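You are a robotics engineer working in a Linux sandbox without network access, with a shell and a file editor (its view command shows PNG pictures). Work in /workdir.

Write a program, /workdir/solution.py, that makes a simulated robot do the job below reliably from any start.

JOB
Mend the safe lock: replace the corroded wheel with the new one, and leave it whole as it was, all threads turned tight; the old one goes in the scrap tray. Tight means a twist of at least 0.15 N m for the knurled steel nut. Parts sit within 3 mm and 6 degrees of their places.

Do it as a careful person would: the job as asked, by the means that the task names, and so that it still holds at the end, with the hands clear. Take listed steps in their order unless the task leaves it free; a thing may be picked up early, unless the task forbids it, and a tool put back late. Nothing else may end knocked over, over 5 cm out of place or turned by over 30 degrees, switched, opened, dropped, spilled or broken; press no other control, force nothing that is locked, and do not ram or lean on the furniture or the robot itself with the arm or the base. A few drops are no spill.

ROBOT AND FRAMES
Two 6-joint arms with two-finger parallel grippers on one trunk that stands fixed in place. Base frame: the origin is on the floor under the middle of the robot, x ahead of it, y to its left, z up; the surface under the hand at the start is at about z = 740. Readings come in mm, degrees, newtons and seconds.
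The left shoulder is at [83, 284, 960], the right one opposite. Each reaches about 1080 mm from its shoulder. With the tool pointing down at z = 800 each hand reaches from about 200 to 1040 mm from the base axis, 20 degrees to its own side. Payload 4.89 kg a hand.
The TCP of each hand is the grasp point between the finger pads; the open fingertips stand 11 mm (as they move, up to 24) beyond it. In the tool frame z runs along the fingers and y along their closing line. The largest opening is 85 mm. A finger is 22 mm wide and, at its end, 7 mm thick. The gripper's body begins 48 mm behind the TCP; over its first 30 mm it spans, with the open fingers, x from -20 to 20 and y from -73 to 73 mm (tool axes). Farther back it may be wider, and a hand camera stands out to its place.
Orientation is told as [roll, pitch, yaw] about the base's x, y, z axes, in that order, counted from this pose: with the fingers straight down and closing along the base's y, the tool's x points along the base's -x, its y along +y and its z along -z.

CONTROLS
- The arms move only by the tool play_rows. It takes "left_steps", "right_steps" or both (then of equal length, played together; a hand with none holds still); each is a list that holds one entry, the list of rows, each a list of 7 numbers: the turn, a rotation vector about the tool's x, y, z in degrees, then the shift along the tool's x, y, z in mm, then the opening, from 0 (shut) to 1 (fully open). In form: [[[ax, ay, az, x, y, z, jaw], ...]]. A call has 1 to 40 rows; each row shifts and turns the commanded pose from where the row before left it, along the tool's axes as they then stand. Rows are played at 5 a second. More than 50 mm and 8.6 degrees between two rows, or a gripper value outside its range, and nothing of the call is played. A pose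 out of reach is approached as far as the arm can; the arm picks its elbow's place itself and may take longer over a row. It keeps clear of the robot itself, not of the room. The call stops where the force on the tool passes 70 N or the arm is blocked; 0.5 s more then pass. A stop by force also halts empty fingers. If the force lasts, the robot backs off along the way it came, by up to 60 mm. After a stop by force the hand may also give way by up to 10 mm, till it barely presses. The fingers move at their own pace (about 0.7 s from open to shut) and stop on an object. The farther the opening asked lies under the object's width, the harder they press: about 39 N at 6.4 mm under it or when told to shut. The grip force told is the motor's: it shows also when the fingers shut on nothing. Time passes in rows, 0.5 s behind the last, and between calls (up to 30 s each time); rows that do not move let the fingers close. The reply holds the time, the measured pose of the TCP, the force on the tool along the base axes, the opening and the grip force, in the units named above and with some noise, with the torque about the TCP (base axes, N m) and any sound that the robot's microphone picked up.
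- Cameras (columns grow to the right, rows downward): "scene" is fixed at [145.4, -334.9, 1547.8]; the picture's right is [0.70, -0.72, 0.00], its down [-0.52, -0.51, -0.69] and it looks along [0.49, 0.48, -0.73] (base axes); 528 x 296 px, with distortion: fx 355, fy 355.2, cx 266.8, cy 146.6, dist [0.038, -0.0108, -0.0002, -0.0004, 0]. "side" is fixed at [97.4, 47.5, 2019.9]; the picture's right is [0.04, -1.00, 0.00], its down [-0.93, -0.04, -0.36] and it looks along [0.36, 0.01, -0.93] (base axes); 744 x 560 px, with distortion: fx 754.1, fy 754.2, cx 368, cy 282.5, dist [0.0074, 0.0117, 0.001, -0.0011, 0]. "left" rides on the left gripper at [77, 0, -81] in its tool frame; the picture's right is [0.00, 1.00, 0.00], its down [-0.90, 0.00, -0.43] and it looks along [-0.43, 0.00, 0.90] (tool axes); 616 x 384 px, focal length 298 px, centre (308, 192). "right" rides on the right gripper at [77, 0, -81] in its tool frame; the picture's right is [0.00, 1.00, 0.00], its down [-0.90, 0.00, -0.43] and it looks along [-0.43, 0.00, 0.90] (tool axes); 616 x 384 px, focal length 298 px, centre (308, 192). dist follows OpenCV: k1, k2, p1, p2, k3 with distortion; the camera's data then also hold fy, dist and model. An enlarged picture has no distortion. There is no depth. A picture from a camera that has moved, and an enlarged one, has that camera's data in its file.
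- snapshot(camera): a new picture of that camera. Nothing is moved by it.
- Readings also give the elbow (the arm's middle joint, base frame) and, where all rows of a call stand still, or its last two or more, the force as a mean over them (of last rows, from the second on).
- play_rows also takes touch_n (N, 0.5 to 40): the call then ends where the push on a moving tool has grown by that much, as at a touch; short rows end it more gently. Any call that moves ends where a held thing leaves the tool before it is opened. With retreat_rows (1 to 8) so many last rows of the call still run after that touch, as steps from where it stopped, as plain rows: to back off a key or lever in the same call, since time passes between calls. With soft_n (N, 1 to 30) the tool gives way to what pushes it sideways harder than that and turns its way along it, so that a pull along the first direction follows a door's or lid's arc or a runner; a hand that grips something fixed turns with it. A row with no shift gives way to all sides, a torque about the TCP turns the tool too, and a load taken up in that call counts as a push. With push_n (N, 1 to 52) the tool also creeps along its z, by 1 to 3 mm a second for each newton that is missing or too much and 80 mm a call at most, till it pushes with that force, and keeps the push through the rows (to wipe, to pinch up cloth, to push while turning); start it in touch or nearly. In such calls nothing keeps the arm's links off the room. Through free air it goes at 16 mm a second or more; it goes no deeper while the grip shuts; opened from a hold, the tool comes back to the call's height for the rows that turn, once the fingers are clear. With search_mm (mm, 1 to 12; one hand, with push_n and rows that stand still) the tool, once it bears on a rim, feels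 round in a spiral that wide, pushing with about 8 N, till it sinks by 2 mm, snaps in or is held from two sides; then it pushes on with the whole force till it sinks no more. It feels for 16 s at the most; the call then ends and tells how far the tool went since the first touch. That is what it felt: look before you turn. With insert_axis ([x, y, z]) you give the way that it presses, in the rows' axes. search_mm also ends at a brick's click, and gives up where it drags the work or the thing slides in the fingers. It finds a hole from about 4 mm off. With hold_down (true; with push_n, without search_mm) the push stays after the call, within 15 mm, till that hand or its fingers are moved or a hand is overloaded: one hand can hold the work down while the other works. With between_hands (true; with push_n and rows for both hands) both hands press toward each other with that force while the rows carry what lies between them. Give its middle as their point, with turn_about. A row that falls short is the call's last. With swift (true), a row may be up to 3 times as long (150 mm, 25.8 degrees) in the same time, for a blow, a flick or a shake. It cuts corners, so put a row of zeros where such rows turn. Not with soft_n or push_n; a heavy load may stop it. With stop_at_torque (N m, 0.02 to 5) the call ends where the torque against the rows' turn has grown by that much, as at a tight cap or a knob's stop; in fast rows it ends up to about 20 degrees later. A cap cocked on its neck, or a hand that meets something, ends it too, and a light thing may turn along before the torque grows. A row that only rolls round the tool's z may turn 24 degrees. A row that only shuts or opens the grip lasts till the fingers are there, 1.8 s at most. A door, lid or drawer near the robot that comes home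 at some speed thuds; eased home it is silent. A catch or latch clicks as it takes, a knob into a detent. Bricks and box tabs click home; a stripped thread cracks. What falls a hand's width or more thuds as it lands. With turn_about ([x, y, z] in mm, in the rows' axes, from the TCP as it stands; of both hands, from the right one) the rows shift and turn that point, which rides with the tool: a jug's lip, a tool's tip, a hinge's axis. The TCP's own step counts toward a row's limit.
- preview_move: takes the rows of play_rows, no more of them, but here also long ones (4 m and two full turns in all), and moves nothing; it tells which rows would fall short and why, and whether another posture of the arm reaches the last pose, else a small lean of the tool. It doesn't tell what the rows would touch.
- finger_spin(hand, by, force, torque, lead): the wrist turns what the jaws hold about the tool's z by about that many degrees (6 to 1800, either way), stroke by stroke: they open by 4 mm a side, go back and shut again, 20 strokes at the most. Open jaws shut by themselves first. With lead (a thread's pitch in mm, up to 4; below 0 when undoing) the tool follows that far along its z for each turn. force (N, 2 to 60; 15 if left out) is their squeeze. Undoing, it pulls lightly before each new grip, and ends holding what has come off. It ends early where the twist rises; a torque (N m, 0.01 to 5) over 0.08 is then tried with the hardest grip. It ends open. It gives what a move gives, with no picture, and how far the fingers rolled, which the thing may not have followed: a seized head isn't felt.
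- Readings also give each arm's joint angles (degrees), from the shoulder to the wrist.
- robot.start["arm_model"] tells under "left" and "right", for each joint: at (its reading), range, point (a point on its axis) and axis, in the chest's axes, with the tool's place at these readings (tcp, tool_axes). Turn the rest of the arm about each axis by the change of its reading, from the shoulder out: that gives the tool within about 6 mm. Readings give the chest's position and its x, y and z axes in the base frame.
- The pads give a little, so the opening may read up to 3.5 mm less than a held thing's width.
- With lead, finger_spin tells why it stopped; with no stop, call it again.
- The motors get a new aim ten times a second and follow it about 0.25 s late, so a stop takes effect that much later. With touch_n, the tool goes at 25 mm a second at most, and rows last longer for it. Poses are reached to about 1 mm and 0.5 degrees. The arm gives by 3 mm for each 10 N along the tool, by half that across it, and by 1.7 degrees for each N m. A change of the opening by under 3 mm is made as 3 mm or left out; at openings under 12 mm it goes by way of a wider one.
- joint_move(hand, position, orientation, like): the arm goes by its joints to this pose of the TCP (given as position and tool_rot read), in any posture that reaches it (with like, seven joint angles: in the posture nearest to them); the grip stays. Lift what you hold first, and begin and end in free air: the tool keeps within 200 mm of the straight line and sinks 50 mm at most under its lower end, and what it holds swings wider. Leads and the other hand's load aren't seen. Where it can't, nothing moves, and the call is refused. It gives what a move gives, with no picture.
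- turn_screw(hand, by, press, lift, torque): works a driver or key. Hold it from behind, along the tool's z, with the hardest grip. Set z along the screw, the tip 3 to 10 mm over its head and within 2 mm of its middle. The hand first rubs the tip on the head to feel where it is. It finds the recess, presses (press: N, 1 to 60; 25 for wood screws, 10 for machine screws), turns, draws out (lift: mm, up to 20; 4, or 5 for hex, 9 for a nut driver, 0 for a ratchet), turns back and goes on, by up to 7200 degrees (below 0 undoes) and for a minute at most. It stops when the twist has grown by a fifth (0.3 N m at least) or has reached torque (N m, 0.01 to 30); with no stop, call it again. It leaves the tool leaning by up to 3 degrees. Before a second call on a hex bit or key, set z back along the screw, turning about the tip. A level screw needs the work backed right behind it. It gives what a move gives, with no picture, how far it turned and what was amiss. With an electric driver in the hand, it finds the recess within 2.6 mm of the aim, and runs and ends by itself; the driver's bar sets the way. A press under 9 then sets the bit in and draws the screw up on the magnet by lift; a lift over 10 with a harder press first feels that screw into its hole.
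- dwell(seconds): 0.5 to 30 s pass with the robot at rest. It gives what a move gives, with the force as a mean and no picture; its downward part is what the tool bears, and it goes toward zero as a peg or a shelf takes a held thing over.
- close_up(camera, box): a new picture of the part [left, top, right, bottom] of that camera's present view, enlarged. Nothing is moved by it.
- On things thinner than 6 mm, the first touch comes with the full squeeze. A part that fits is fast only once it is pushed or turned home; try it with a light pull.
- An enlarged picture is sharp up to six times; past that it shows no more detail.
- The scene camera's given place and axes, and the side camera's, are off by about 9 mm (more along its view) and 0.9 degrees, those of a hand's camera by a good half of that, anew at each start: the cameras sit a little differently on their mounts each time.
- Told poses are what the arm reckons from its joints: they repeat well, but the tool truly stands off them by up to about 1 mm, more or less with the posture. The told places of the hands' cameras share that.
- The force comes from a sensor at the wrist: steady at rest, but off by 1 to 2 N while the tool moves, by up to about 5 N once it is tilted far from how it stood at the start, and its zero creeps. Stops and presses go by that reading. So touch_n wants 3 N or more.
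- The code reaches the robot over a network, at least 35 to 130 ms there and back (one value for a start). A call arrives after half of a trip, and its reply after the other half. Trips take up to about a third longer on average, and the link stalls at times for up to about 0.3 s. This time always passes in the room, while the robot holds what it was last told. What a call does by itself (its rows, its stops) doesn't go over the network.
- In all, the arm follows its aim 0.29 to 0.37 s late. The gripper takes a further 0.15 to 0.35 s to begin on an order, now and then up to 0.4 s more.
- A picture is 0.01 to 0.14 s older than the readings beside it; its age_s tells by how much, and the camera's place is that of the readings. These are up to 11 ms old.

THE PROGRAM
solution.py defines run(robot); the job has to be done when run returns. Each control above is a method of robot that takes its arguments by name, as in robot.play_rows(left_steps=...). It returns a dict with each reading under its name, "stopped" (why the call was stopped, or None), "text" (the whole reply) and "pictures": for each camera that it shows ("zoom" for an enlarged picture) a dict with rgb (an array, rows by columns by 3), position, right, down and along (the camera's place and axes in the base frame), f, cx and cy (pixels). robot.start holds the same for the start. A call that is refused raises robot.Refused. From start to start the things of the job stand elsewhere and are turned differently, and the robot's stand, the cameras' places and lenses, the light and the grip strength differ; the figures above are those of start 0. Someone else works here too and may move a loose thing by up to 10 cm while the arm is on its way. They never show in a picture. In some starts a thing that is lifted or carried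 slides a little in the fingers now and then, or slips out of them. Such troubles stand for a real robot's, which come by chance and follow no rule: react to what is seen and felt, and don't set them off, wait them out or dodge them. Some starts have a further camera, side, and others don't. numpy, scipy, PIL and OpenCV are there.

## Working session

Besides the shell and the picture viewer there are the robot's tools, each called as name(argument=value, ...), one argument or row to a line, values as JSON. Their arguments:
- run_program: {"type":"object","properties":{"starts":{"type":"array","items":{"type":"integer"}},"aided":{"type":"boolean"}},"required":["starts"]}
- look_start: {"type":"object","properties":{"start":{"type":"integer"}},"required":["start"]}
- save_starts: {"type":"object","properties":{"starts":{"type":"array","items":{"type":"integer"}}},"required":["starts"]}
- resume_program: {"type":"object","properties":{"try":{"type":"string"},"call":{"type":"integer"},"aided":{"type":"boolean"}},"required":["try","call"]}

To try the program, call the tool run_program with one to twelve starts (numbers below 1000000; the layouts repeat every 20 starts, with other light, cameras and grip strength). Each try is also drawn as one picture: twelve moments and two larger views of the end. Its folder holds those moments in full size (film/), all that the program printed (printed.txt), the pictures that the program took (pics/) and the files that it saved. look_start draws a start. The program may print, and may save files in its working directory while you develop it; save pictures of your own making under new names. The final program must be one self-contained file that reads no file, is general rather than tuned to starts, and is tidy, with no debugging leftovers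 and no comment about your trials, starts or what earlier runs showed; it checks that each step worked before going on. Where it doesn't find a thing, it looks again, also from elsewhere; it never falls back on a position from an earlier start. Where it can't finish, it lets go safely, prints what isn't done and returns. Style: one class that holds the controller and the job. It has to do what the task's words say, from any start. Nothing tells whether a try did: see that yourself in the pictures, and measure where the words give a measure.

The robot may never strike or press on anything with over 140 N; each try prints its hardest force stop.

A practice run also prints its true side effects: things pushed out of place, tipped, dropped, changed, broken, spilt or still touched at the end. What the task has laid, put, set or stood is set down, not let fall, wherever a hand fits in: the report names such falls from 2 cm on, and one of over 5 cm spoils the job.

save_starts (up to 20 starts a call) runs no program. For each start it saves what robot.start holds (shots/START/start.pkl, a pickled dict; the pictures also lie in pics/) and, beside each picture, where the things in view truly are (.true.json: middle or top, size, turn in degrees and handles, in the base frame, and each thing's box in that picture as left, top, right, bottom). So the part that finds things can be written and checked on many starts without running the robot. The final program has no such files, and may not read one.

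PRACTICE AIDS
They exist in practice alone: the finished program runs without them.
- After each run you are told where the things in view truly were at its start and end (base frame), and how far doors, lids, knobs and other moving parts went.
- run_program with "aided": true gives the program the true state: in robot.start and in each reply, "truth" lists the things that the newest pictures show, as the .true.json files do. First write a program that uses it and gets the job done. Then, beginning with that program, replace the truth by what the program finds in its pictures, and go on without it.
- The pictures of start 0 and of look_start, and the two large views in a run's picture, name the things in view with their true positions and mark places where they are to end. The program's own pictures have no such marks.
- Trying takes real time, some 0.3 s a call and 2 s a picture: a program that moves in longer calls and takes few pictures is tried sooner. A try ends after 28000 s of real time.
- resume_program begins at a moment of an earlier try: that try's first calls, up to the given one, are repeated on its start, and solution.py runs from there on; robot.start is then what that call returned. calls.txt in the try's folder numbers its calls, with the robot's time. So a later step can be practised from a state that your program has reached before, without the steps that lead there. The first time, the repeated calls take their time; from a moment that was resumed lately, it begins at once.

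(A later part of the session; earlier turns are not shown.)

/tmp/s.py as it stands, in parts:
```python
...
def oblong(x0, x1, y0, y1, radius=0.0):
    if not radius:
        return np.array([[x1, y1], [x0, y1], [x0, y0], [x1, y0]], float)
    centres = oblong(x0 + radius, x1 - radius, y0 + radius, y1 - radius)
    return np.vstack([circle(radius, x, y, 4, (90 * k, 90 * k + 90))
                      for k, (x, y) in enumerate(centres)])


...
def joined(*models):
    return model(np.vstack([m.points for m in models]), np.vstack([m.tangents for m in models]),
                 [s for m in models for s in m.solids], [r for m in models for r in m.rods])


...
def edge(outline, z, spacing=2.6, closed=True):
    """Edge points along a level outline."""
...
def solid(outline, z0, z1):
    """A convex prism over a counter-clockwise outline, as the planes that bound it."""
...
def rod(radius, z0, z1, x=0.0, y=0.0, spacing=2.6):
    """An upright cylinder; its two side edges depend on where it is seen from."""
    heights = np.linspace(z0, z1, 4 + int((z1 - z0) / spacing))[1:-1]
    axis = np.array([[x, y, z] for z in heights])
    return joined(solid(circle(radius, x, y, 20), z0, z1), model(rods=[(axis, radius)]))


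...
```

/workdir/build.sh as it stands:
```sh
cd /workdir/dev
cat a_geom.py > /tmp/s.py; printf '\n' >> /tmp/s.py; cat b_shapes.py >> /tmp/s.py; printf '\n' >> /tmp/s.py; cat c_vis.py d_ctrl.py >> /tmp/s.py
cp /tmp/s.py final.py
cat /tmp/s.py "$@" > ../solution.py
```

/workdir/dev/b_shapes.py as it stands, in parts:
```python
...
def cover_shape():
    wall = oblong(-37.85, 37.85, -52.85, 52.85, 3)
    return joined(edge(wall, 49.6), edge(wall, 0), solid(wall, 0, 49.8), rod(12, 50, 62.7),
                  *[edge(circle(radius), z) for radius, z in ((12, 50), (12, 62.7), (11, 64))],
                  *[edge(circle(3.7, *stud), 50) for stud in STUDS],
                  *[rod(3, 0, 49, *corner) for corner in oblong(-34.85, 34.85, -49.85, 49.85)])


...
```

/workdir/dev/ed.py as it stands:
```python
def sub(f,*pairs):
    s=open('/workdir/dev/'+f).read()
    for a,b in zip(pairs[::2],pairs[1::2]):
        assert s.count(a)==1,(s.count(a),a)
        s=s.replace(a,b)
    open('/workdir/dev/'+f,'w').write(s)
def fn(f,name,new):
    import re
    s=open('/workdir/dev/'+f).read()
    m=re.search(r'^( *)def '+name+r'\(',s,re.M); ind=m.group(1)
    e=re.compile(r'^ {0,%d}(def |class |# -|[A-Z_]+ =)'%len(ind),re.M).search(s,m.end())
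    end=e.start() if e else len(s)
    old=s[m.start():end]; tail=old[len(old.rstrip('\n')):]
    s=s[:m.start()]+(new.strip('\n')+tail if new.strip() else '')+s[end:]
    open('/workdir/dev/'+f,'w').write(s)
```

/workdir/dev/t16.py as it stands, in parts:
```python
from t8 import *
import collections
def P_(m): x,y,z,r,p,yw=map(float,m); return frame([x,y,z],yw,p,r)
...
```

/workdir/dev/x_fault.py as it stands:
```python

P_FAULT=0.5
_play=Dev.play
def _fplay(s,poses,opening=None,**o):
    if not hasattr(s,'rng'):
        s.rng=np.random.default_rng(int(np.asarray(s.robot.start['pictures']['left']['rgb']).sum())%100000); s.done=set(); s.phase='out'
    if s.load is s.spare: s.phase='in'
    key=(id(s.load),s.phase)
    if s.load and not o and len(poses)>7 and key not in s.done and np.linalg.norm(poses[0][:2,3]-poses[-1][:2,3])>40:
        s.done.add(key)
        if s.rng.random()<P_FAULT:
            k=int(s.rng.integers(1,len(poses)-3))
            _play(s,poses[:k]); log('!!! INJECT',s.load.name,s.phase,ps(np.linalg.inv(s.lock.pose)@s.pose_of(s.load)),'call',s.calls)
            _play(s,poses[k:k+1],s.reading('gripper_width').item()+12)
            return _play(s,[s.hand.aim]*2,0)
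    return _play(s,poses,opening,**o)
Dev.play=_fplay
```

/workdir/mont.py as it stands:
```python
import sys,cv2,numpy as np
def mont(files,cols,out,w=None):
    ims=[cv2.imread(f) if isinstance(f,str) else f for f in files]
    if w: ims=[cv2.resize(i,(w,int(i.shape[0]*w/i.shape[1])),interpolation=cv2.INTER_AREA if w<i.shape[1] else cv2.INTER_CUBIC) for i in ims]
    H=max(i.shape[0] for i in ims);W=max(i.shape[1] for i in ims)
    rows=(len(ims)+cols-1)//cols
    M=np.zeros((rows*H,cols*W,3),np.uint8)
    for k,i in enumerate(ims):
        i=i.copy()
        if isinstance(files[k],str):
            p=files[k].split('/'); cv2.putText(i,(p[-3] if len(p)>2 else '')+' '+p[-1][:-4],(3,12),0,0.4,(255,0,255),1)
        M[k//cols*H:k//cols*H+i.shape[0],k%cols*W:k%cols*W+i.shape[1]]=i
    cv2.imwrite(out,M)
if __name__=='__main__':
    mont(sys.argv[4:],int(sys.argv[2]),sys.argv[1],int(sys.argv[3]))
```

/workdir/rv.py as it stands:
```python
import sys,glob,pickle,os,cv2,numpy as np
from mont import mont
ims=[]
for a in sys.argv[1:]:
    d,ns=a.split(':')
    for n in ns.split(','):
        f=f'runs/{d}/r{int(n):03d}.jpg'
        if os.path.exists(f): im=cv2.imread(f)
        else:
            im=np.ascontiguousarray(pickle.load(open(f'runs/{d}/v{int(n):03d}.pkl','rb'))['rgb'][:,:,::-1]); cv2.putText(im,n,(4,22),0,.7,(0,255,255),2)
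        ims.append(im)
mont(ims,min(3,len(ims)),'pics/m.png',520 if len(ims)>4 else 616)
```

```bash
cd /workdir/dev && sed -i 's/^import collections/import collections\ntriangulate=lambda v,t,P,s: triangulated(v,t,P)/' t16.py && python t16.py 018 cross | grep -v "scrap tray old 1\| 15 new wheel old 4" | cut -c5-150
```

```text
_start0 27 nut old 1 err [ 0.5 -0.5  3.1] tilt 0 | 0.60/37/t2 0.42/-4/t174
_start0 54 cover old 1 err None tilt None | 0.72/218/t0 0.87/166/t179
_start0 62 cover old 1 err None tilt None | 0.76/209/t0 0.88/150/t179
_start0 76 drop arm old 1 err None tilt None | 0.73/105/t1 0.51/27/t179
_start1 15 new wheel old 0 err [-0.7 -1.1  1.2] tilt 0 | 0.70/127/t1 0.70/127/t1 0.65/70/t179 0.56/40/t179
_start1 29 new wheel old 4 err [-1.2 -1.4  0. ] tilt 0 | 0.71/130/t1 0.71/130/t1 0.61/67/t180 0.61/67/t180
_start1 43 nut old 1 err [-0.3 -0.3  5.7] tilt 0 | 0.57/22/t12
_start1 60 drop arm old 1 err [-3.3  0.9 13.5] tilt 90 | 0.36/56/t88 0.35/-23/t175
_start1 87 corroded wheel old 2 err [-1.3  0.2  3.8] tilt 0 | 0.59/71/t3 0.58/47/t174 0.51/23/t175
_start1 100 new wheel old 4 err [-0.7 -0.5  3.1] tilt 20 | 0.72/150/t20 0.72/150/t20 0.64/83/t160 0.64/83/t160
_start1 121 drive cam old 3 err [-1.2 -0.4  5. ] tilt 0 | 0.62/98/t3 0.62/98/t3 0.54/50/t175 0.47/31/t175
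_start1 136 drop arm old 0 err [-2.  -0.3  3.6] tilt 90 | 0.50/59/t90 0.27/-20/t172
_start1 138 drop arm old 0 err [-1.6 -0.4  3.2] tilt 90 | 0.64/76/t90 0.30/-21/t173 0.34/-21/t3
_start1 140 drop arm old 0 err [-2.  -0.3  4.1] tilt 90 | 0.63/66/t90 0.31/-19/t175 0.19/-59/t5
_start1 152 drop arm old 0 err [287.8 -13.3  -5.3] tilt 90 | 0.23/5/t172 0.23/-21/t9 0.07/-25/t53 0.07/-54/t127
_start1 154 drop arm old 0 err [-1.5 -0.5  3.7] tilt 90 | 0.42/25/t89 0.32/-24/t174 0.09/-81/t153
_start1 156 drop arm old 0 err [-1.4 -0.5  3.4] tilt 90 | 0.56/65/t90 0.34/-9/t17 0.08/-76/t154
_start1 168 drop arm old 1 err [-1.3 -0.7  3.5] tilt 90 | 0.56/64/t91
_start1 176 drop arm old 0 err [-1.6 -0.6  4.7] tilt 90 | 0.63/81/t91 0.34/-4/t178 0.39/-9/t2
_start1 178 drop arm old 0 err [-1.6 -0.6  3.9] tilt 90 | 0.64/73/t91 0.39/-5/t176 0.40/-5/t2
_start1 180 drop arm old 0 err [-3.   0.1 -3.4] tilt 90 | 0.43/26/t91 0.33/-18/t3 0.30/-20/t177
_start1 193 drop arm old 0 err [-1.4 -0.6  3.6] tilt 90 | 0.56/63/t90 0.31/-19/t173
_start1 195 drop arm old 0 err [-1.5 -0.4  3.5] tilt 90 | 0.56/57/t90 0.33/-15/t16 0.33/-19/t174 0.33/-19/t174
_start1 208 drop arm old 1 err [-1.4 -0.9  3.6] tilt 90 | 0.57/67/t91
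_start1 223 drop arm old 1 err [-1.  0.  4.] tilt 180 | 0.70/91/t179 0.42/-1/t2
_start1 232 drop arm old 2 err [-0.9 -0.3  4. ] tilt 0 | 0.74/118/t0 0.49/22/t179
_start1 240 drop arm old 1 err [-1.2  0.5  2.8] tilt 0 | 0.70/95/t4 0.44/4/t175
_start1 271 nut old 1 err [0.3 0.  5.4] tilt 0 | 0.56/24/t12 0.44/-1/t178
_start1 292 nut old 1 err [-0.  -0.5  5.2] tilt 0 | 0.56/25/t7 0.47/5/t178 0.25/-11/t88
start12 27 nut old 2 err [-1.1  0.5  2.2] tilt 180 | 0.69/55/t176 0.52/21/t9
start12 40 nut old 0 err [0.2 0.5 2.2] tilt 0 | 0.38/14/t16 0.45/3/t177 0.19/-13/t76
start12 43 nut old 0 err [-0.9 -0.1  1.8] tilt 0 | 0.52/12/t7 0.45/4/t176 0.17/-16/t76
start12 47 nut old 1 err [-0.4 -0.3  3.1] tilt 0 | 0.63/32/t2 0.46/7/t178
start12 63 drop arm old 1 err [-1.3  0.6  2.4] tilt 0 | 0.77/123/t1
start12 108 drive cam old 4 err [-1.   0.2  1.8] tilt 14 | 0.79/183/t15 0.79/183/t15 0.57/76/t165 0.54/68/t165
start12 139 cover old 1 err [-0.9  0.6  2. ] tilt 0 | 0.75/206/t1 0.86/167/t179
start12 169 nut old 0 err [-0.9 -0.6  1.5] tilt 0 | 0.48/16/t8
start12 174 nut old 0 err [-1.2 -0.8  1.6] tilt 0 | 0.48/16/t5
start12 178 nut old 0 err [-1.1 -0.4  1.6] tilt 0 | 0.44/14/t6
start12 185 nut old 0 err [-0.7 -0.3  2.5] tilt 0 | 0.55/20/t11 0.53/18/t11 0.40/-2/t174 0.39/-4/t177
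start12 189 nut old 0 err [-0.6 -0.4  2.8] tilt 0 | 0.52/22/t12 0.52/22/t12 0.41/-0/t174 0.39/-3/t176
start12 198 nut old 0 err [-97.2  98.1  38.8] tilt 0 | 0.16/-33/t79
start12 201 nut old 1 err [-1.6 -0.1  1.9] tilt 0 | 0.54/23/t1 0.50/18/t2
start12 212 nut old 1 err [-1.6  0.4  2.3] tilt 0 | 0.59/42/t1 0.45/2/t178
start13 27 nut old 1 err [1.1 1.  2.9] tilt 0 | 0.54/19/t12
start13 35 nut old 1 err [0.2 1.  4.4] tilt 0 | 0.63/29/t6 0.48/6/t175
start13 49 nut old 0 err [-1.6 -0.2 -1.8] tilt 40 | 0.37/-3/t16
start13 54 nut old 0 err [39.7 97.1 31.6] tilt 0 | 0.10/-37/t76
start13 61 nut old 0 err [ -0.4 118.7  70.1] tilt 0 | 0.11/-18/t17 0.23/-27/t87
start13 65 nut old 0 err [-0.3  0.7  0.1] tilt 40 | 0.61/34/t41
start13 71 nut old 0 err [241.9 -31.1 -36.3] tilt 40 | 0.22/-35/t126
start13 76 nut old 0 err [ 11.8 102.4  -2.9] tilt 0 | 0.18/-32/t90
start13 78 nut old 0 err [-31.2 149.3   6.2] tilt 40 | 0.16/-27/t95
start13 85 nut old 0 err [ 12.4 -63.8 -16.9] tilt 40 | 0.15/-25/t84
start13 88 nut old 0 err [-24.8  31.1 -16.6] tilt 40 | 0.27/6/t90
start13 94 nut old 0 err [  4.4 164.7 -61.2] tilt 40 | 0.11/-45/t126
start13 97 nut old 0 err [ 0.1  0.3 -0.2] tilt 40 | 0.60/28/t40
start13 99 nut old 0 err [35.  17.7 53.2] tilt 0 | 0.05/-43/t124
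start13 101 nut old 0 err [ 0.3  0.1 -0.1] tilt 40 | 0.60/27/t41
start13 104 nut old 0 err [ 0.3  0.2 -0.2] tilt 40 | 0.57/23/t42
start13 108 nut old 0 err [-13.7 -64.1 -37.8] tilt 40 | 0.23/-9/t90 0.08/-18/t54
start13 110 nut old 0 err [13.7 19.9 80.2] tilt 0 | 0.26/-15/t124 0.10/-19/t54
start13 112 nut old 0 err [-13.7 -62.7 -29.5] tilt 40 | 0.24/-20/t90
start13 115 nut old 0 err [-6.5 90.5 51.6] tilt 0 | 0.15/-30/t83
start13 118 nut old 0 err [ 0.1  1.  -1.1] tilt 40 | 0.62/34/t40 0.14/-48/t77
start13 121 nut old 0 err [-0.1  1.1 -0.9] tilt 40 | 0.60/32/t40 0.14/-42/t76
start13 123 nut old 0 err [ 0.   1.1 -0.8] tilt 40 | 0.61/33/t40
start13 126 nut old 0 err [ 163.6 -122.4  -65.5] tilt 40 | 0.19/-28/t127
start13 130 nut old 0 err [ 158.5 -113.   -60.8] tilt 40 | 0.13/-32/t128
start13 138 nut old 0 err [-0.4  0.6 -0.2] tilt 40 | 0.48/12/t35
start13 155 nut old 0 err [-1.7 -0.1 -0.9] tilt 40 | 0.38/-4/t18
start13 157 nut old 0 err [-1.7  0.  -1.2] tilt 40 | 0.37/-6/t17
start13 167 nut old 0 err [ -0.2 118.5  70.6] tilt 0 | 0.11/-17/t18 0.13/-24/t178
start13 170 nut old 0 err [281.   53.9  -7.7] tilt 40 | 0.10/-28/t157
start13 172 nut old 1 err [-0.   0.6  0.3] tilt 40 | 0.61/34/t41 0.24/-12/t88
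start13 185 cover old 1 err [-0.   0.   1.3] tilt 0 | 0.70/176/t1 0.84/152/t179 0.08/-204/t86
start13 199 drop arm old 0 err [0.2 0.5 3.3] tilt 0 | 0.75/122/t1 0.52/27/t179
start13 201 drop arm old 1 err [0.1 0.5 3.4] tilt 0 | 0.74/113/t0 0.49/17/t180
start13 223 corroded wheel old 2 err [0.4 0.6 1.8] tilt 0 | 0.68/136/t1 0.68/135/t1 0.72/107/t178 0.72/107/t178
start13 272 drop arm old 1 err [-0.1  0.7  1.8] tilt 0 | 0.69/103/t0 0.48/12/t179
start13 303 nut old 0 err [297.2 -48.3  22.7] tilt 0 | 0.24/-31/t90
start13 318 nut old 0 err [ 78.7 -34.3  13.5] tilt 0 | 0.26/32/t90
start13 320 nut old 1 err [ 82.8 -35.3  42.2] tilt 0 | 0.27/31/t89
start13 328 nut old 0 err [286.8 -51.   64.4] tilt 0 | 0.25/-8/t90
start13 330 nut old 0 err [102.2 -61.   12.5] tilt 0 | 0.25/-12/t91
start13 334 nut old 0 err [123.1 -59.8  23.5] tilt 0 | 0.28/-6/t91
start13 336 nut old 0 err [ 98.6 -57.6  96.2] tilt 0 | 0.20/-21/t92
start13 343 nut old 0 err [ 122.5 -211.4   48.7] tilt 0 | 0.10/-24/t12
start13 347 nut old 1 err [ 82.8 -26.6  73.7] tilt 0 | 0.24/-1/t89
start13 359 nut old 0 err [146.8 -56.3  24.2] tilt 0 | 0.27/3/t94
start13 361 nut old 0 err [121.9 -60.   19.8] tilt 0 | 0.30/16/t94
start13 371 nut old 1 err [ 79.1  20.7 -11.2] tilt 0 | 0.24/0/t89
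start13 393 nut old 0 err [0.8 0.3 3.3] tilt 0 | 0.63/31/t4
start13 405 nut old 1 err [78.3 46.4 34.8] tilt 0 | 0.27/32/t88
start13 414 nut old 0 err [108.7  64.5  30.9] tilt 0 | 0.20/-23/t93
start13 417 nut old 0 err [0.9 0.3 2.6] tilt 0 | 0.61/28/t2
start13 420 nut old 0 err [131.5  63.5  15.4] tilt 0 | 0.17/-13/t93
start13 423 nut old 0 err [137.5  66.2  41.1] tilt 0 | 0.19/-25/t92
start13 427 nut old 0 err [-18.  138.4  36.6] tilt 0 | 0.19/-18/t75
start13 432 nut old 0 err [82.  44.3 41.8] tilt 0 | 0.26/14/t90
start13 436 nut old 0 err [78.  22.1 59.1] tilt 0 | 0.25/39/t89
start13 439 nut old 0 err [81.9 43.6 46.8] tilt 0 | 0.28/16/t90
start13 448 nut old 0 err [77.9 43.6 32.7] tilt 0 | 0.25/2/t89
start13 450 nut old 0 err [ 78.3 -40.9  34.6] tilt 0 | 0.27/9/t89
start13 454 nut old 0 err [78.2 41.6 36.5] tilt 0 | 0.27/15/t89
start13 464 nut old 0 err [37.4 23.  60.1] tilt 0 | 0.07/-3/t53 0.24/-14/t91 0.07/-40/t126
start13 468 nut old 0 err [35.2 35.2 59.1] tilt 0 | 0.08/-12/t53 0.19/-17/t91 0.12/-40/t128
start13 470 nut old 0 err [ 35.3 -24.1  61.8] tilt 0 | 0.07/-23/t53 0.14/-40/t129
start13 472 nut old 0 err [130.7  64.6  28.8] tilt 0 | 0.19/-11/t93
start13 475 nut old 0 err [ 57.  146.1  -3.9] tilt 0 | 0.16/-23/t86
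start13 477 nut old 0 err [-14.1 120.7  12.5] tilt 0 | 0.22/-36/t86
start13 479 nut old 0 err [ 30.6 -18.4  71.4] tilt 0 | 0.07/-34/t54 0.06/-54/t128
start13 484 nut old 0 err [99.3 60.1  7.4] tilt 0 | 0.17/-8/t58
start13 490 nut old 0 err [ 70.3 105.3  76.8] tilt 0 | 0.11/-11/t60 0.07/-50/t121
start13 492 nut old 0 err [270.  146.4  -8.5] tilt 0 | 0.13/-10/t51 0.11/-34/t85 0.13/-46/t131
start13 494 nut old 0 err [258.6 220.5  35.7] tilt 0 | 0.09/-11/t85 0.09/-26/t51
start13 498 nut old 0 err [128.   72.5  18.7] tilt 0 | 0.08/-27/t57
start13 501 nut old 0 err [ 343.  -117.5  -30.6] tilt 0 | 0.31/-3/t94 0.13/-10/t129 0.10/-25/t50
start13 503 nut old 0 err [15.5 54.1 50.4] tilt 0 | 0.07/-35/t124
start13 507 nut old 0 err [16.9 51.5 54.4] tilt 0 | 0.07/-37/t124
start13 510 nut old 0 err [ 38.8 118.   39.8] tilt 0 | 0.08/-22/t51
start13 514 nut old 0 err [-19.1 101.3  40.1] tilt 0 | 0.20/-10/t51
start13 523 nut old 0 err [288.7 -46.   65.3] tilt 0 | 0.16/-35/t92
start13 525 nut old 0 err [110.6  63.1  10.9] tilt 0 | 0.19/-8/t93
start13 530 nut old 0 err [121.8  64.8  32.3] tilt 0 | 0.17/-23/t93
start13 533 nut old 0 err [130.   66.1  40.8] tilt 0 | 0.21/-28/t93
start13 541 nut old 0 err [78.2 46.6 35.8] tilt 0 | 0.30/19/t88
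start13 545 nut old 0 err [81.9 47.6 32.6] tilt 0 | 0.28/1/t90
start13 548 nut old 0 err [ 81.4  16.1 -20.5] tilt 0 | 0.18/-12/t91
start13 557 nut old 0 err [ 77.5 -14.6  83.9] tilt 0 | 0.25/-13/t90
start13 559 nut old 1 err [78.3 43.2 33. ] tilt 0 | 0.27/10/t89
start13 570 nut old 0 err [0.8 0.4 3.1] tilt 0 | 0.63/28/t3
start13 576 nut old 0 err [  6.5 145.3  37.2] tilt 0 | 0.17/-24/t74
start13 583 nut old 0 err [78.1 46.5 38.6] tilt 0 | 0.25/20/t88
start13 587 nut old 0 err [78.3 47.1 32. ] tilt 0 | 0.26/9/t89
start13 590 nut old 0 err [ 78.1 -17.1  43.9] tilt 0 | 0.26/39/t89
start13 599 nut old 0 err [77.7 34.8 52.4] tilt 0 | 0.26/39/t90
start13 601 nut old 0 err [78.1 36.2 48.8] tilt 0 | 0.26/-20/t91
start13 607 nut old 0 err [78.4 42.5 32.8] tilt 0 | 0.27/25/t89
start13 615 nut old 0 err [52.  25.1 39.9] tilt 0 | 0.08/-15/t52 0.11/-37/t126
start13 619 nut old 0 err [88.1 60.5 23.1] tilt 0 | 0.26/-16/t85 0.15/-31/t129
start13 621 nut old 0 err [ 84.3 -59.1  27.7] tilt 0 | 0.14/-5/t90 0.07/-31/t54
start13 623 nut old 0 err [62.8 62.5 52.6] tilt 0 | 0.12/-33/t90
start13 625 nut old 0 err [  9.7 131.7  67.5] tilt 0 | 0.18/-15/t96
start13 628 nut old 0 err [-24.8 139.   27.3] tilt 0 | 0.17/-17/t82
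start13 630 nut old 0 err [ 85.5 -59.2  20.7] tilt 0 | 0.24/-18/t90 0.07/-34/t54
start13 632 nut old 0 err [ 92.6 -56.4  14. ] tilt 0 | 0.14/-2/t90 0.07/-12/t53 0.20/-27/t127
start13 636 nut old 0 err [97.1 73.5 25. ] tilt 0 | 0.10/-21/t58 0.10/-42/t120
start13 642 nut old 0 err [196.6 193.6  76.2] tilt 0 | 0.09/-27/t52
start13 644 nut old 0 err [276.1 212.6  16. ] tilt 0 | 0.13/-6/t86 0.10/-14/t51
start13 651 nut old 0 err [ 325.3 -117.5   -6.3] tilt 0 | 0.14/-34/t93
start13 653 nut old 0 err [ 5.4 29.4 75.3] tilt 0 | 0.14/-32/t125
start13 659 nut old 0 err [ 26.2 112.4  52.1] tilt 0 | 0.08/-1/t50 0.11/-31/t129
start13 662 nut old 0 err [ 80.8 128.5  43. ] tilt 0 | 0.10/-23/t51
start13 672 nut old 0 err [287.7 -50.6  63.6] tilt 0 | 0.20/-18/t95
start13 676 nut old 0 err [0.8 0.3 2.8] tilt 0 | 0.60/27/t3
start13 682 nut old 0 err [ 10.  146.3  34.7] tilt 0 | 0.17/-33/t74
start13 689 nut old 0 err [82.1 45.1 39.4] tilt 0 | 0.24/13/t90
start13 693 nut old 0 err [78.3 46.7 34. ] tilt 0 | 0.26/6/t90
start13 696 nut old 0 err [77.9 44.1 46.3] tilt 0 | 0.29/40/t89
start13 705 nut old 0 err [78.  37.  46.8] tilt 0 | 0.27/37/t90
start13 707 nut old 0 err [ 77.9 -17.5  67.5] tilt 0 | 0.26/33/t90
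start13 713 nut old 0 err [77.8 36.7 48.4] tilt 0 | 0.27/39/t90
start13 718 nut old 0 err [78.1 44.8 28.4] tilt 0 | 0.26/-5/t91
start13 728 nut old 0 err [ 15.6 132.9  57.3] tilt 0 | 0.16/-18/t96
start13 730 nut old 0 err [ 59.5 147.8   4.8] tilt 0 | 0.17/-27/t84
start13 733 nut old 0 err [ 35.3 -22.2  61.8] tilt 0 | 0.07/-21/t52 0.17/-25/t90
start13 735 nut old 0 err [ 93.9 -53.1  21.5] tilt 0 | 0.21/-20/t90 0.06/-27/t53 0.18/-34/t126
start13 739 nut old 0 err [ 72.1 102.6  74.1] tilt 0 | 0.09/-12/t60 0.10/-44/t123
start13 744 nut old 0 err [105.2  92.4  55. ] tilt 0 | 0.09/13/t59
start13 746 nut old 0 err [277.6 111.9 -17.9] tilt 0 | 0.20/-1/t51
start13 748 nut old 0 err [258.5 219.8  40.2] tilt 0 | 0.08/-18/t86 0.17/-23/t51 0.05/-42/t129
start13 752 nut old 0 err [136.3  71.3  14.4] tilt 0 | 0.00/-33/t53 0.12/-42/t122
start13 756 nut old 0 err [ 218.6 -109.3   60.1] tilt 0 | 0.09/-22/t50 0.16/-27/t95 0.11/-42/t128
start13 758 nut old 0 err [ 5.9 28.9 75.8] tilt 0 | 0.14/-34/t125
start13 766 nut old 0 err [ 77.8 128.4  42.8] tilt 0 | 0.11/-11/t50
start13 779 nut old 0 err [0.6 0.2 3.8] tilt 0 | 0.62/30/t2
start13 791 nut old 1 err [82.1 46.1 34.8] tilt 0 | 0.26/12/t90
start13 799 nut old 0 err [288.5 -45.8  66.2] tilt 0 | 0.13/-38/t96
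start13 801 nut old 0 err [113.5  65.5  35.7] tilt 0 | 0.19/-15/t92
start13 806 nut old 0 err [131.3  63.5  20.4] tilt 0 | 0.21/-7/t92
start13 809 nut old 0 err [147.9  58.5  33.8] tilt 0 | 0.25/-8/t92
start13 812 nut old 0 err [ 46.4 131.2  78.2] tilt 0 | 0.09/-46/t79
start13 818 nut old 0 err [78.7 47.9 26.6] tilt 0 | 0.30/20/t89
start13 823 nut old 0 err [82.3 42.3 51.2] tilt 0 | 0.26/19/t90
start13 833 nut old 0 err [ 78.2 -18.3  58.3] tilt 0 | 0.27/22/t90
start13 835 nut old 0 err [ 78.1 -12.4  53.2] tilt 0 | 0.25/11/t91
start13 839 nut old 0 err [77.9 38.7 45.5] tilt 0 | 0.28/33/t90
start13 843 nut old 0 err [82.3 15.4 53.4] tilt 0 | 0.27/25/t89
start13 850 nut old 0 err [86.8 63.7 25. ] tilt 0 | 0.24/-23/t90
start13 853 nut old 0 err [63.8  5.8 69. ] tilt 0 | 0.12/-26/t46
start13 855 nut old 0 err [64.7  7.5 69.2] tilt 0 | 0.00/2/t45 0.23/-26/t90
start13 858 nut old 0 err [124.3  64.5  23.5] tilt 0 | 0.18/-15/t92 0.08/-27/t46
start13 861 nut old 0 err [108.1 158.6 -13.1] tilt 0 | 0.17/-23/t85
start13 864 nut old 0 err [ 95.3 -53.2  15.2] tilt 0 | 0.21/-21/t90 0.05/-25/t126 0.06/-37/t54
start13 866 nut old 0 err [ 81.2 -48.8  33.1] tilt 0 | 0.13/-2/t90 0.12/-25/t45
start13 870 nut old 0 err [97.  58.9  3.1] tilt 0 | 0.17/-11/t58
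start13 876 nut old 0 err [104.5  92.9  53.4] tilt 0 | 0.09/5/t58
start13 878 nut old 0 err [252.2 198.8  15.8] tilt 0 | 0.12/-23/t51 0.11/-23/t85
start13 880 nut old 0 err [275.9 212.6  14.1] tilt 0 | 0.12/-9/t85 0.13/-21/t51
start13 884 nut old 0 err [110.   93.3  56.1] tilt 0 | 0.08/8/t58 0.06/-48/t121
start13 887 nut old 0 err [ 246.8 -126.7   25.9] tilt 0 | 0.12/-0/t128 0.23/-19/t94 0.09/-24/t50
start13 889 nut old 0 err [17.9 54.3 51. ] tilt 0 | 0.07/-37/t124
start13 894 nut old 0 err [18.8 61.3 41.6] tilt 0 | 0.07/-36/t124
start13 899 nut old 0 err [-16.6  87.9  62.5] tilt 0 | 0.12/-7/t50
start13 901 nut old 0 err [ 84.7 129.   45.4] tilt 0 | 0.12/-14/t50 0.12/-18/t129
start13 903 nut old 0 err [-18.9 101.5  39.7] tilt 0 | 0.18/-9/t51
start13 913 nut old 0 err [0.7 0.2 2.4] tilt 0 | 0.65/32/t2
start13 916 nut old 0 err [124.4  65.4  35.5] tilt 0 | 0.19/-13/t92
start13 919 nut old 0 err [148.1  58.2  34.1] tilt 0 | 0.18/-9/t92
start13 923 nut old 0 err [146.9 134.   53.3] tilt 0 | 0.16/-22/t84
start13 928 nut old 0 err [82.2 43.6 48.5] tilt 0 | 0.28/23/t90
start13 932 nut old 1 err [78.3 27.2 61.8] tilt 0 | 0.26/51/t90
start13 946 nut old 0 err [288.6 -46.4  65.4] tilt 0 | 0.14/-35/t94
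start13 950 nut old 0 err [0.7 0.3 3.3] tilt 0 | 0.62/29/t3
start13 956 nut old 0 err [ -8.7 135.6  56.4] tilt 0 | 0.22/-14/t73
start13 963 nut old 1 err [78.1 43.  42.9] tilt 0 | 0.27/31/t89
start13 971 nut old 0 err [290.3 -45.8  63. ] tilt 0 | 0.20/-25/t87
start13 975 nut old 0 err [0.8 0.3 3.2] tilt 0 | 0.62/28/t3
start13 984 nut old 0 err [-17.2 133.6  50.4] tilt 0 | 0.22/-16/t73
start13 988 nut old 0 err [77.9 43.9 47.7] tilt 0 | 0.27/33/t89
start13 991 nut old 0 err [ 81.5 -48.4 -13.6] tilt 0 | 0.29/7/t91
start13 993 nut old 0 err [82.1 41.5 53.6] tilt 0 | 0.25/13/t90
start13 995 nut old 0 err [78.1 45.6 40.9] tilt 0 | 0.28/19/t88
start13 1000 nut old 0 err [-1.210e+01  1.201e+02 -1.000e-01] tilt 0 | 0.22/-24/t91
start13 1006 nut old 0 err [78.  44.3 24.8] tilt 0 | 0.27/-0/t90
start13 1008 nut old 1 err [ 81.9 -43.7  41.2] tilt 0 | 0.30/16/t89
start13 1018 nut old 0 err [355.6 -56.5 -13.3] tilt 0 | 0.12/-38/t88
start13 1020 nut old 0 err [ 94.5 -56.8  46.2] tilt 0 | 0.26/-13/t90
start13 1024 nut old 0 err [127.7 -63.8  54.8] tilt 0 | 0.37/12/t91
start13 1026 nut old 0 err [101.  -61.1  65.4] tilt 0 | 0.23/4/t91
start13 1029 nut old 0 err [127.6 -63.7  54.9] tilt 0 | 0.34/9/t91
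start13 1034 nut old 0 err [ 122.9 -211.5   48.4] tilt 0 | 0.09/-28/t12
start13 1038 nut old 1 err [ 78.4 -20.1  59.8] tilt 0 | 0.26/44/t90
start13 1046 nut old 0 err [323.9 -60.   16.8] tilt 0 | 0.14/-25/t91
start13 1061 nut old 0 err [ 78.  -23.3  71.3] tilt 0 | 0.26/30/t90
start13 1063 nut old 0 err [ 78.1 -17.4  58.8] tilt 0 | 0.29/42/t90
start13 1068 nut old 0 err [77.9 43.2 42.5] tilt 0 | 0.28/35/t89
start13 1077 nut old 1 err [ 78.2 -18.1  45. ] tilt 0 | 0.25/37/t89
start13 1085 nut old 0 err [346.  -60.9   2.8] tilt 0 | 0.12/-29/t91
start13 1100 nut old 0 err [ 82.2 -32.1  51.4] tilt 0 | 0.26/15/t90
start13 1107 nut old 0 err [ 78.5 -41.8  30.8] tilt 0 | 0.25/7/t89
start13 1112 nut old 0 err [ 40.1 139.7  68.7] tilt 0 | 0.17/-23/t97
start13 1116 nut old 0 err [ 77.8 -25.2  59.6] tilt 0 | 0.28/39/t90
start13 1118 nut old 0 err [77.8 43.7 22.5] tilt 0 | 0.28/15/t90
start13 1121 nut old 0 err [ 77.8 -25.2  61.9] tilt 0 | 0.28/48/t90
start13 1124 nut old 0 err [77.7 29.1 49.7] tilt 0 | 0.28/30/t90
start13 1129 nut old 1 err [82.  40.7 27.6] tilt 0 | 0.29/15/t90
start16 29 nut old 1 err None tilt None | 0.64/52/t176 0.59/23/t9
start16 42 cover old 1 err [-0.2 -0.3  0.4] tilt 0 | 0.76/227/t0 0.86/161/t180
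start16 57 drop arm old 1 err [-0.7 -0.2 -1.6] tilt 155 | 0.54/53/t162
_start2 37 cover old 1 err [ 0.2  0.4 -1. ] tilt 0 | 0.63/199/t0 0.74/158/t180
_start2 52 drop arm old 1 err [ 0.5  1.1 -2. ] tilt 90 | 0.61/61/t90 0.31/-26/t169
_start2 74 corroded wheel old 2 err [ 0.   0.5 -0.7] tilt 0 | 0.74/143/t1 0.74/143/t1 0.66/74/t180 0.58/43/t179
_start2 96 new wheel old 4 err [ 0.1  0.4 -1. ] tilt 8 | 0.84/193/t8 0.84/193/t8 0.78/114/t172 0.78/114/t172
_start2 127 drop arm old 0 err [-40.7 373.3   1.8] tilt 90 | 0.20/-5/t90
_start2 129 drop arm old 1 err [0.1 0.7 1.9] tilt 90 | 0.50/119/t102 0.38/8/t10 0.41/-3/t172
_start2 139 drop arm old 1 err [-0.7  0.3  3.2] tilt 90 | 0.51/93/t88 0.42/9/t170 0.24/-11/t4
_start3 15 new wheel old 0 err [ 0.4 -1.7  1.2] tilt 0 | 0.76/154/t2 0.76/154/t2 0.67/81/t178 0.67/81/t178
_start3 29 new wheel old 4 err [-0.3 -1.8  0.6] tilt 0 | 0.76/155/t1 0.76/155/t1 0.68/83/t179 0.68/83/t179
_start3 32 scrap tray old 0 err [-0.2 -0.   3. ] tilt 0 | 0.79/208/t0
_start3 42 scrap tray old 0 err [ 0.  -0.1  2.7] tilt 0 | 0.78/210/t0
_start3 53 nut old 1 err None tilt None | 0.65/54/t177 0.49/17/t5 0.28/-15/t90
_start3 66 nut old 1 err [-0.3 -0.  -0.9] tilt 180 | 0.66/42/t179 0.54/19/t8
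_start3 80 cover old 2 err [-0.5  0.3  0.3] tilt 10 | 0.75/225/t10 0.77/142/t170
_start3 90 cover old 2 err [-0.6 -0.1  0.2] tilt 8 | 0.72/229/t8 0.55/104/t170
_start3 108 cover old 1 err [-0.6  0.5  0.7] tilt 0 | 0.73/219/t0 0.30/-55/t178
_start3 126 drop arm old 1 err [-1.2  0.  -0.2] tilt 1 | 0.72/102/t2
_start3 140 drive cam old 2 err [-0.8 -0.4 -0.1] tilt 0 | 0.78/164/t1 0.78/164/t1 0.54/34/t172 0.52/34/t179
_start3 160 corroded wheel old 4 err [-1.  -0.1 -0.5] tilt 15 | 0.70/135/t14 0.70/135/t14 0.59/74/t165 0.59/73/t165
_start3 192 drive cam old 4 err [-1.1  0.  -0.1] tilt 15 | 0.85/221/t16 0.85/221/t16 0.66/97/t164 0.63/87/t164
_start3 213 drop arm old 1 err [-0.7 -0.4 -0.2] tilt 0 | 0.64/112/t6
_start3 254 nut old 0 err [ 0.1 -0.3  0.6] tilt 0 | 0.51/26/t7 0.39/-3/t175
_start3 256 nut old 1 err [-0.1 -0.2 -1.2] tilt 90 | 0.40/10/t90
_start3 264 nut old 1 err [-1.2  0.2  0.8] tilt 0 | 0.62/31/t5 0.38/-4/t174
_start3 279 nut old 1 err [0.8 0.6 0.8] tilt 0 | 0.58/24/t10 0.42/0/t176
_start3 290 nut old 1 err [-0.9 -0.2 -0.5] tilt 180 | 0.65/40/t177 0.47/13/t6
_start3 299 nut old 0 err [-0.4 -0.1  0.3] tilt 0 | 0.46/19/t4
_start3 301 nut old 1 err [-0.3  0.1  0.6] tilt 0 | 0.53/21/t6 0.43/2/t175
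_start4 31 cover old 1 err [ 0.2 -0.9  0.3] tilt 0 | 0.80/240/t0 0.91/167/t180
_start4 45 drop arm old 1 err [-0.2 -0.1 -3. ] tilt 0 | 0.77/129/t3
_start4 73 corroded wheel old 2 err [-0.2 -0.3  2.2] tilt 0 | 0.76/145/t0 0.76/145/t0 0.67/87/t179 0.61/63/t178
_start4 105 drive cam old 2 err [-0.8 -0.2 -2.4] tilt 0 | 0.81/181/t0 0.81/181/t0 0.67/73/t179 0.63/62/t179
_start4 136 cover old 1 err [-0.7  0.3  0.4] tilt 0 | 0.76/233/t0 0.86/163/t180
_start4 167 nut old 0 err [127.4 -90.   10.3] tilt 0 | 0.23/-6/t92
_start4 171 nut old 0 err [ 41.  -80.4   4.9] tilt 90 | 0.23/-21/t93
_start4 173 nut old 0 err [ 0.6  0.8 -2.1] tilt 90 | 0.50/32/t90
_start4 176 nut old 0 err [ -24.8 -103.2   -5.3] tilt 0 | 0.24/-16/t94
_start4 180 nut old 0 err [  31.2 -195.6   72.1] tilt 90 | 0.12/-24/t2
_start4 186 nut old 0 err [ 16.4 -27.5  67. ] tilt 90 | 0.26/17/t89
_start4 188 nut old 0 err [ 0.2  0.2 -3.7] tilt 90 | 0.56/23/t90
_start4 191 nut old 0 err [ 0.3  0.3 -4.1] tilt 90 | 0.48/17/t90
_start4 193 nut old 0 err [ 17.5 -44.2  28.6] tilt 90 | 0.26/31/t89
_start4 202 nut old 0 err [ 129.8 -172.7  -36.8] tilt 0 | 0.21/-21/t91
_start4 204 nut old 0 err [ 17.8 -62.7  32.1] tilt 90 | 0.27/32/t89
_start4 206 nut old 0 err [ 0.4 -0.2 -0. ] tilt 90 | 0.55/26/t90
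_start4 209 nut old 0 err [-95.1  82.2  32.9] tilt 90 | 0.07/-51/t127
_start4 211 nut old 0 err [-82.3  71.   50.5] tilt 90 | 0.05/-56/t127
_start4 213 nut old 0 err [ 17.5 -61.7  36.8] tilt 90 | 0.25/5/t91
_start4 215 nut old 1 err [17.1 10.4 44.9] tilt 90 | 0.33/37/t89
_start4 289 nut old 1 err [-0.4  0.   0.7] tilt 90 | 0.51/28/t90
_start5 15 new wheel old 3 err [-0.1  0.1  0.6] tilt 0 | 0.80/165/t1 0.80/165/t1 0.69/88/t179 0.24/-7/t131
_start5 27 nut old 1 err [0.5 0.1 0.7] tilt 0 | 0.58/25/t13 0.45/1/t176
_start5 40 nut old 1 err [ 0.7 -0.9 -1.1] tilt 0 | 0.54/22/t3
_start5 53 cover old 1 err [-0.9  0.6 -0.1] tilt 10 | 0.68/195/t11 0.81/163/t169
_start5 69 drive cam old 2 err [-0.3 -0.3 -1.3] tilt 16 | 0.81/206/t15 0.81/206/t15 0.60/86/t165 0.57/77/t165
_start5 112 drive cam old 2 err [-0.6  0.5 -1.3] tilt 15 | 0.78/171/t15 0.78/171/t15 0.60/49/t163 0.45/1/t173
_start5 143 cover old 1 err [-1.4  0.1  0.2] tilt 0 | 0.70/197/t0 0.84/151/t180
_start5 158 nut old 1 err [-0.9 -0.2 -1.5] tilt 90 | 0.58/43/t90
_start5 183 nut old 0 err [-0.2  0.3  0.4] tilt 0 | 0.58/25/t13 0.45/1/t175
_start5 185 nut old 0 err [-0.3  0.2  0.9] tilt 0 | 0.60/27/t13 0.44/-1/t175
_start5 187 nut old 1 err [-0.2  0.2  1.5] tilt 0 | 0.60/26/t13 0.45/1/t176
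_start6 27 nut old 1 err [ 1.3 -0.4  3.7] tilt 0 | 0.56/28/t13 0.47/5/t175
_start6 41 nut old 1 err [-0.3 -0.2  2.1] tilt 0 | 0.63/35/t2 0.18/-20/t91
_start6 54 cover old 0 err [299.5  63.8 -15.5] tilt 90 | 0.24/-74/t172 0.22/-87/t88
_start6 56 cover old 0 err [130.8  33.1 -37.4] tilt 90 | 0.22/-80/t176
_start6 58 cover old 0 err [130.6  33.1 -41.5] tilt 90 | 0.19/-88/t177
_start6 60 cover old 0 err [128.9  32.5 -41.8] tilt 90 | 0.19/-95/t177 0.21/-113/t92
_start6 63 cover old 1 err [-0.3  0.1  1.4] tilt 90 | 0.70/156/t90 0.38/42/t177
_start6 87 drop arm old 0 err [294.9  36.1 -12.6] tilt 90 | 0.06/-34/t91
_start6 89 drop arm old 0 err [294.3 173.  -13.7] tilt 90 | 0.12/-54/t92
_start6 92 drop arm old 0 err [139.  100.7 -28.9] tilt 90 | 0.24/-4/t110 0.22/-42/t47 0.21/-42/t132
_start6 97 drop arm old 0 err [-172.7  156.    27.3] tilt 90 | 0.26/22/t94
_start6 105 drop arm old 0 err [205.9 -32.3  50.4] tilt 90 | 0.19/-46/t52
_start6 109 drop arm old 1 err [-10.4  27.7   3.4] tilt 90 | 0.32/95/t89
```

```bash
cd /workdir && grep -h "inspect cover.*tilt [19][08]" runs/01[78]*/log.txt | head -5; python rv.py 018_start6:63,65,66
```

```text
     inspect cover None err [-68.6 -18.9  23.8] true tilt 10 yaw -7.0
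     inspect cover [478.7 40.3 6.0|r0.0 p-10.0 y-7.3] err [ 0.2 -0.  -0.5] true tilt 10 yaw -7.0
     inspect cover None err [-13.  -18.5  55.1] true tilt 10 yaw -8.0
     inspect cover [721.9 -27.7 73.6|r-178.3 p9.6 y172.8] err [  2.   -0.3 -14. ] true tilt 10 yaw -8.0
     inspect cover None err [ 0.1  3.8 41.8] true tilt 10 yaw -8.0
```

View /workdir/pics/m.png

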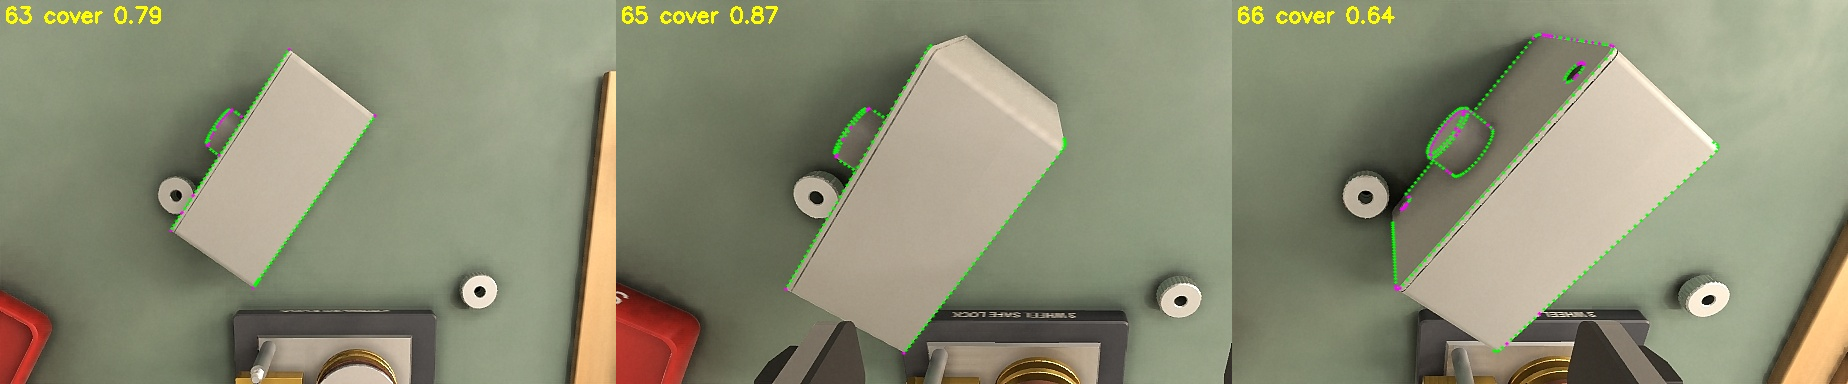

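```bash
cd /workdir/dev && python - <<'E'
from ed import *
sub('b_shapes.py','''    return joined(edge(wall, 49.6), edge(wall, 0), solid(wall, 0, 49.8), rod(12, 50, 62.7),
''','''    return joined(edge(wall, 49.6), edge(wall, 0), edge(oblong(-35, 35, -50, 50), 0),
                  solid(wall, 0, 49.8), rod(12, 50, 62.7),
''')
E
cd .. && sh build.sh e_dev.py x_fault.py && python -c "import solution"
```

```text
(no output)
```

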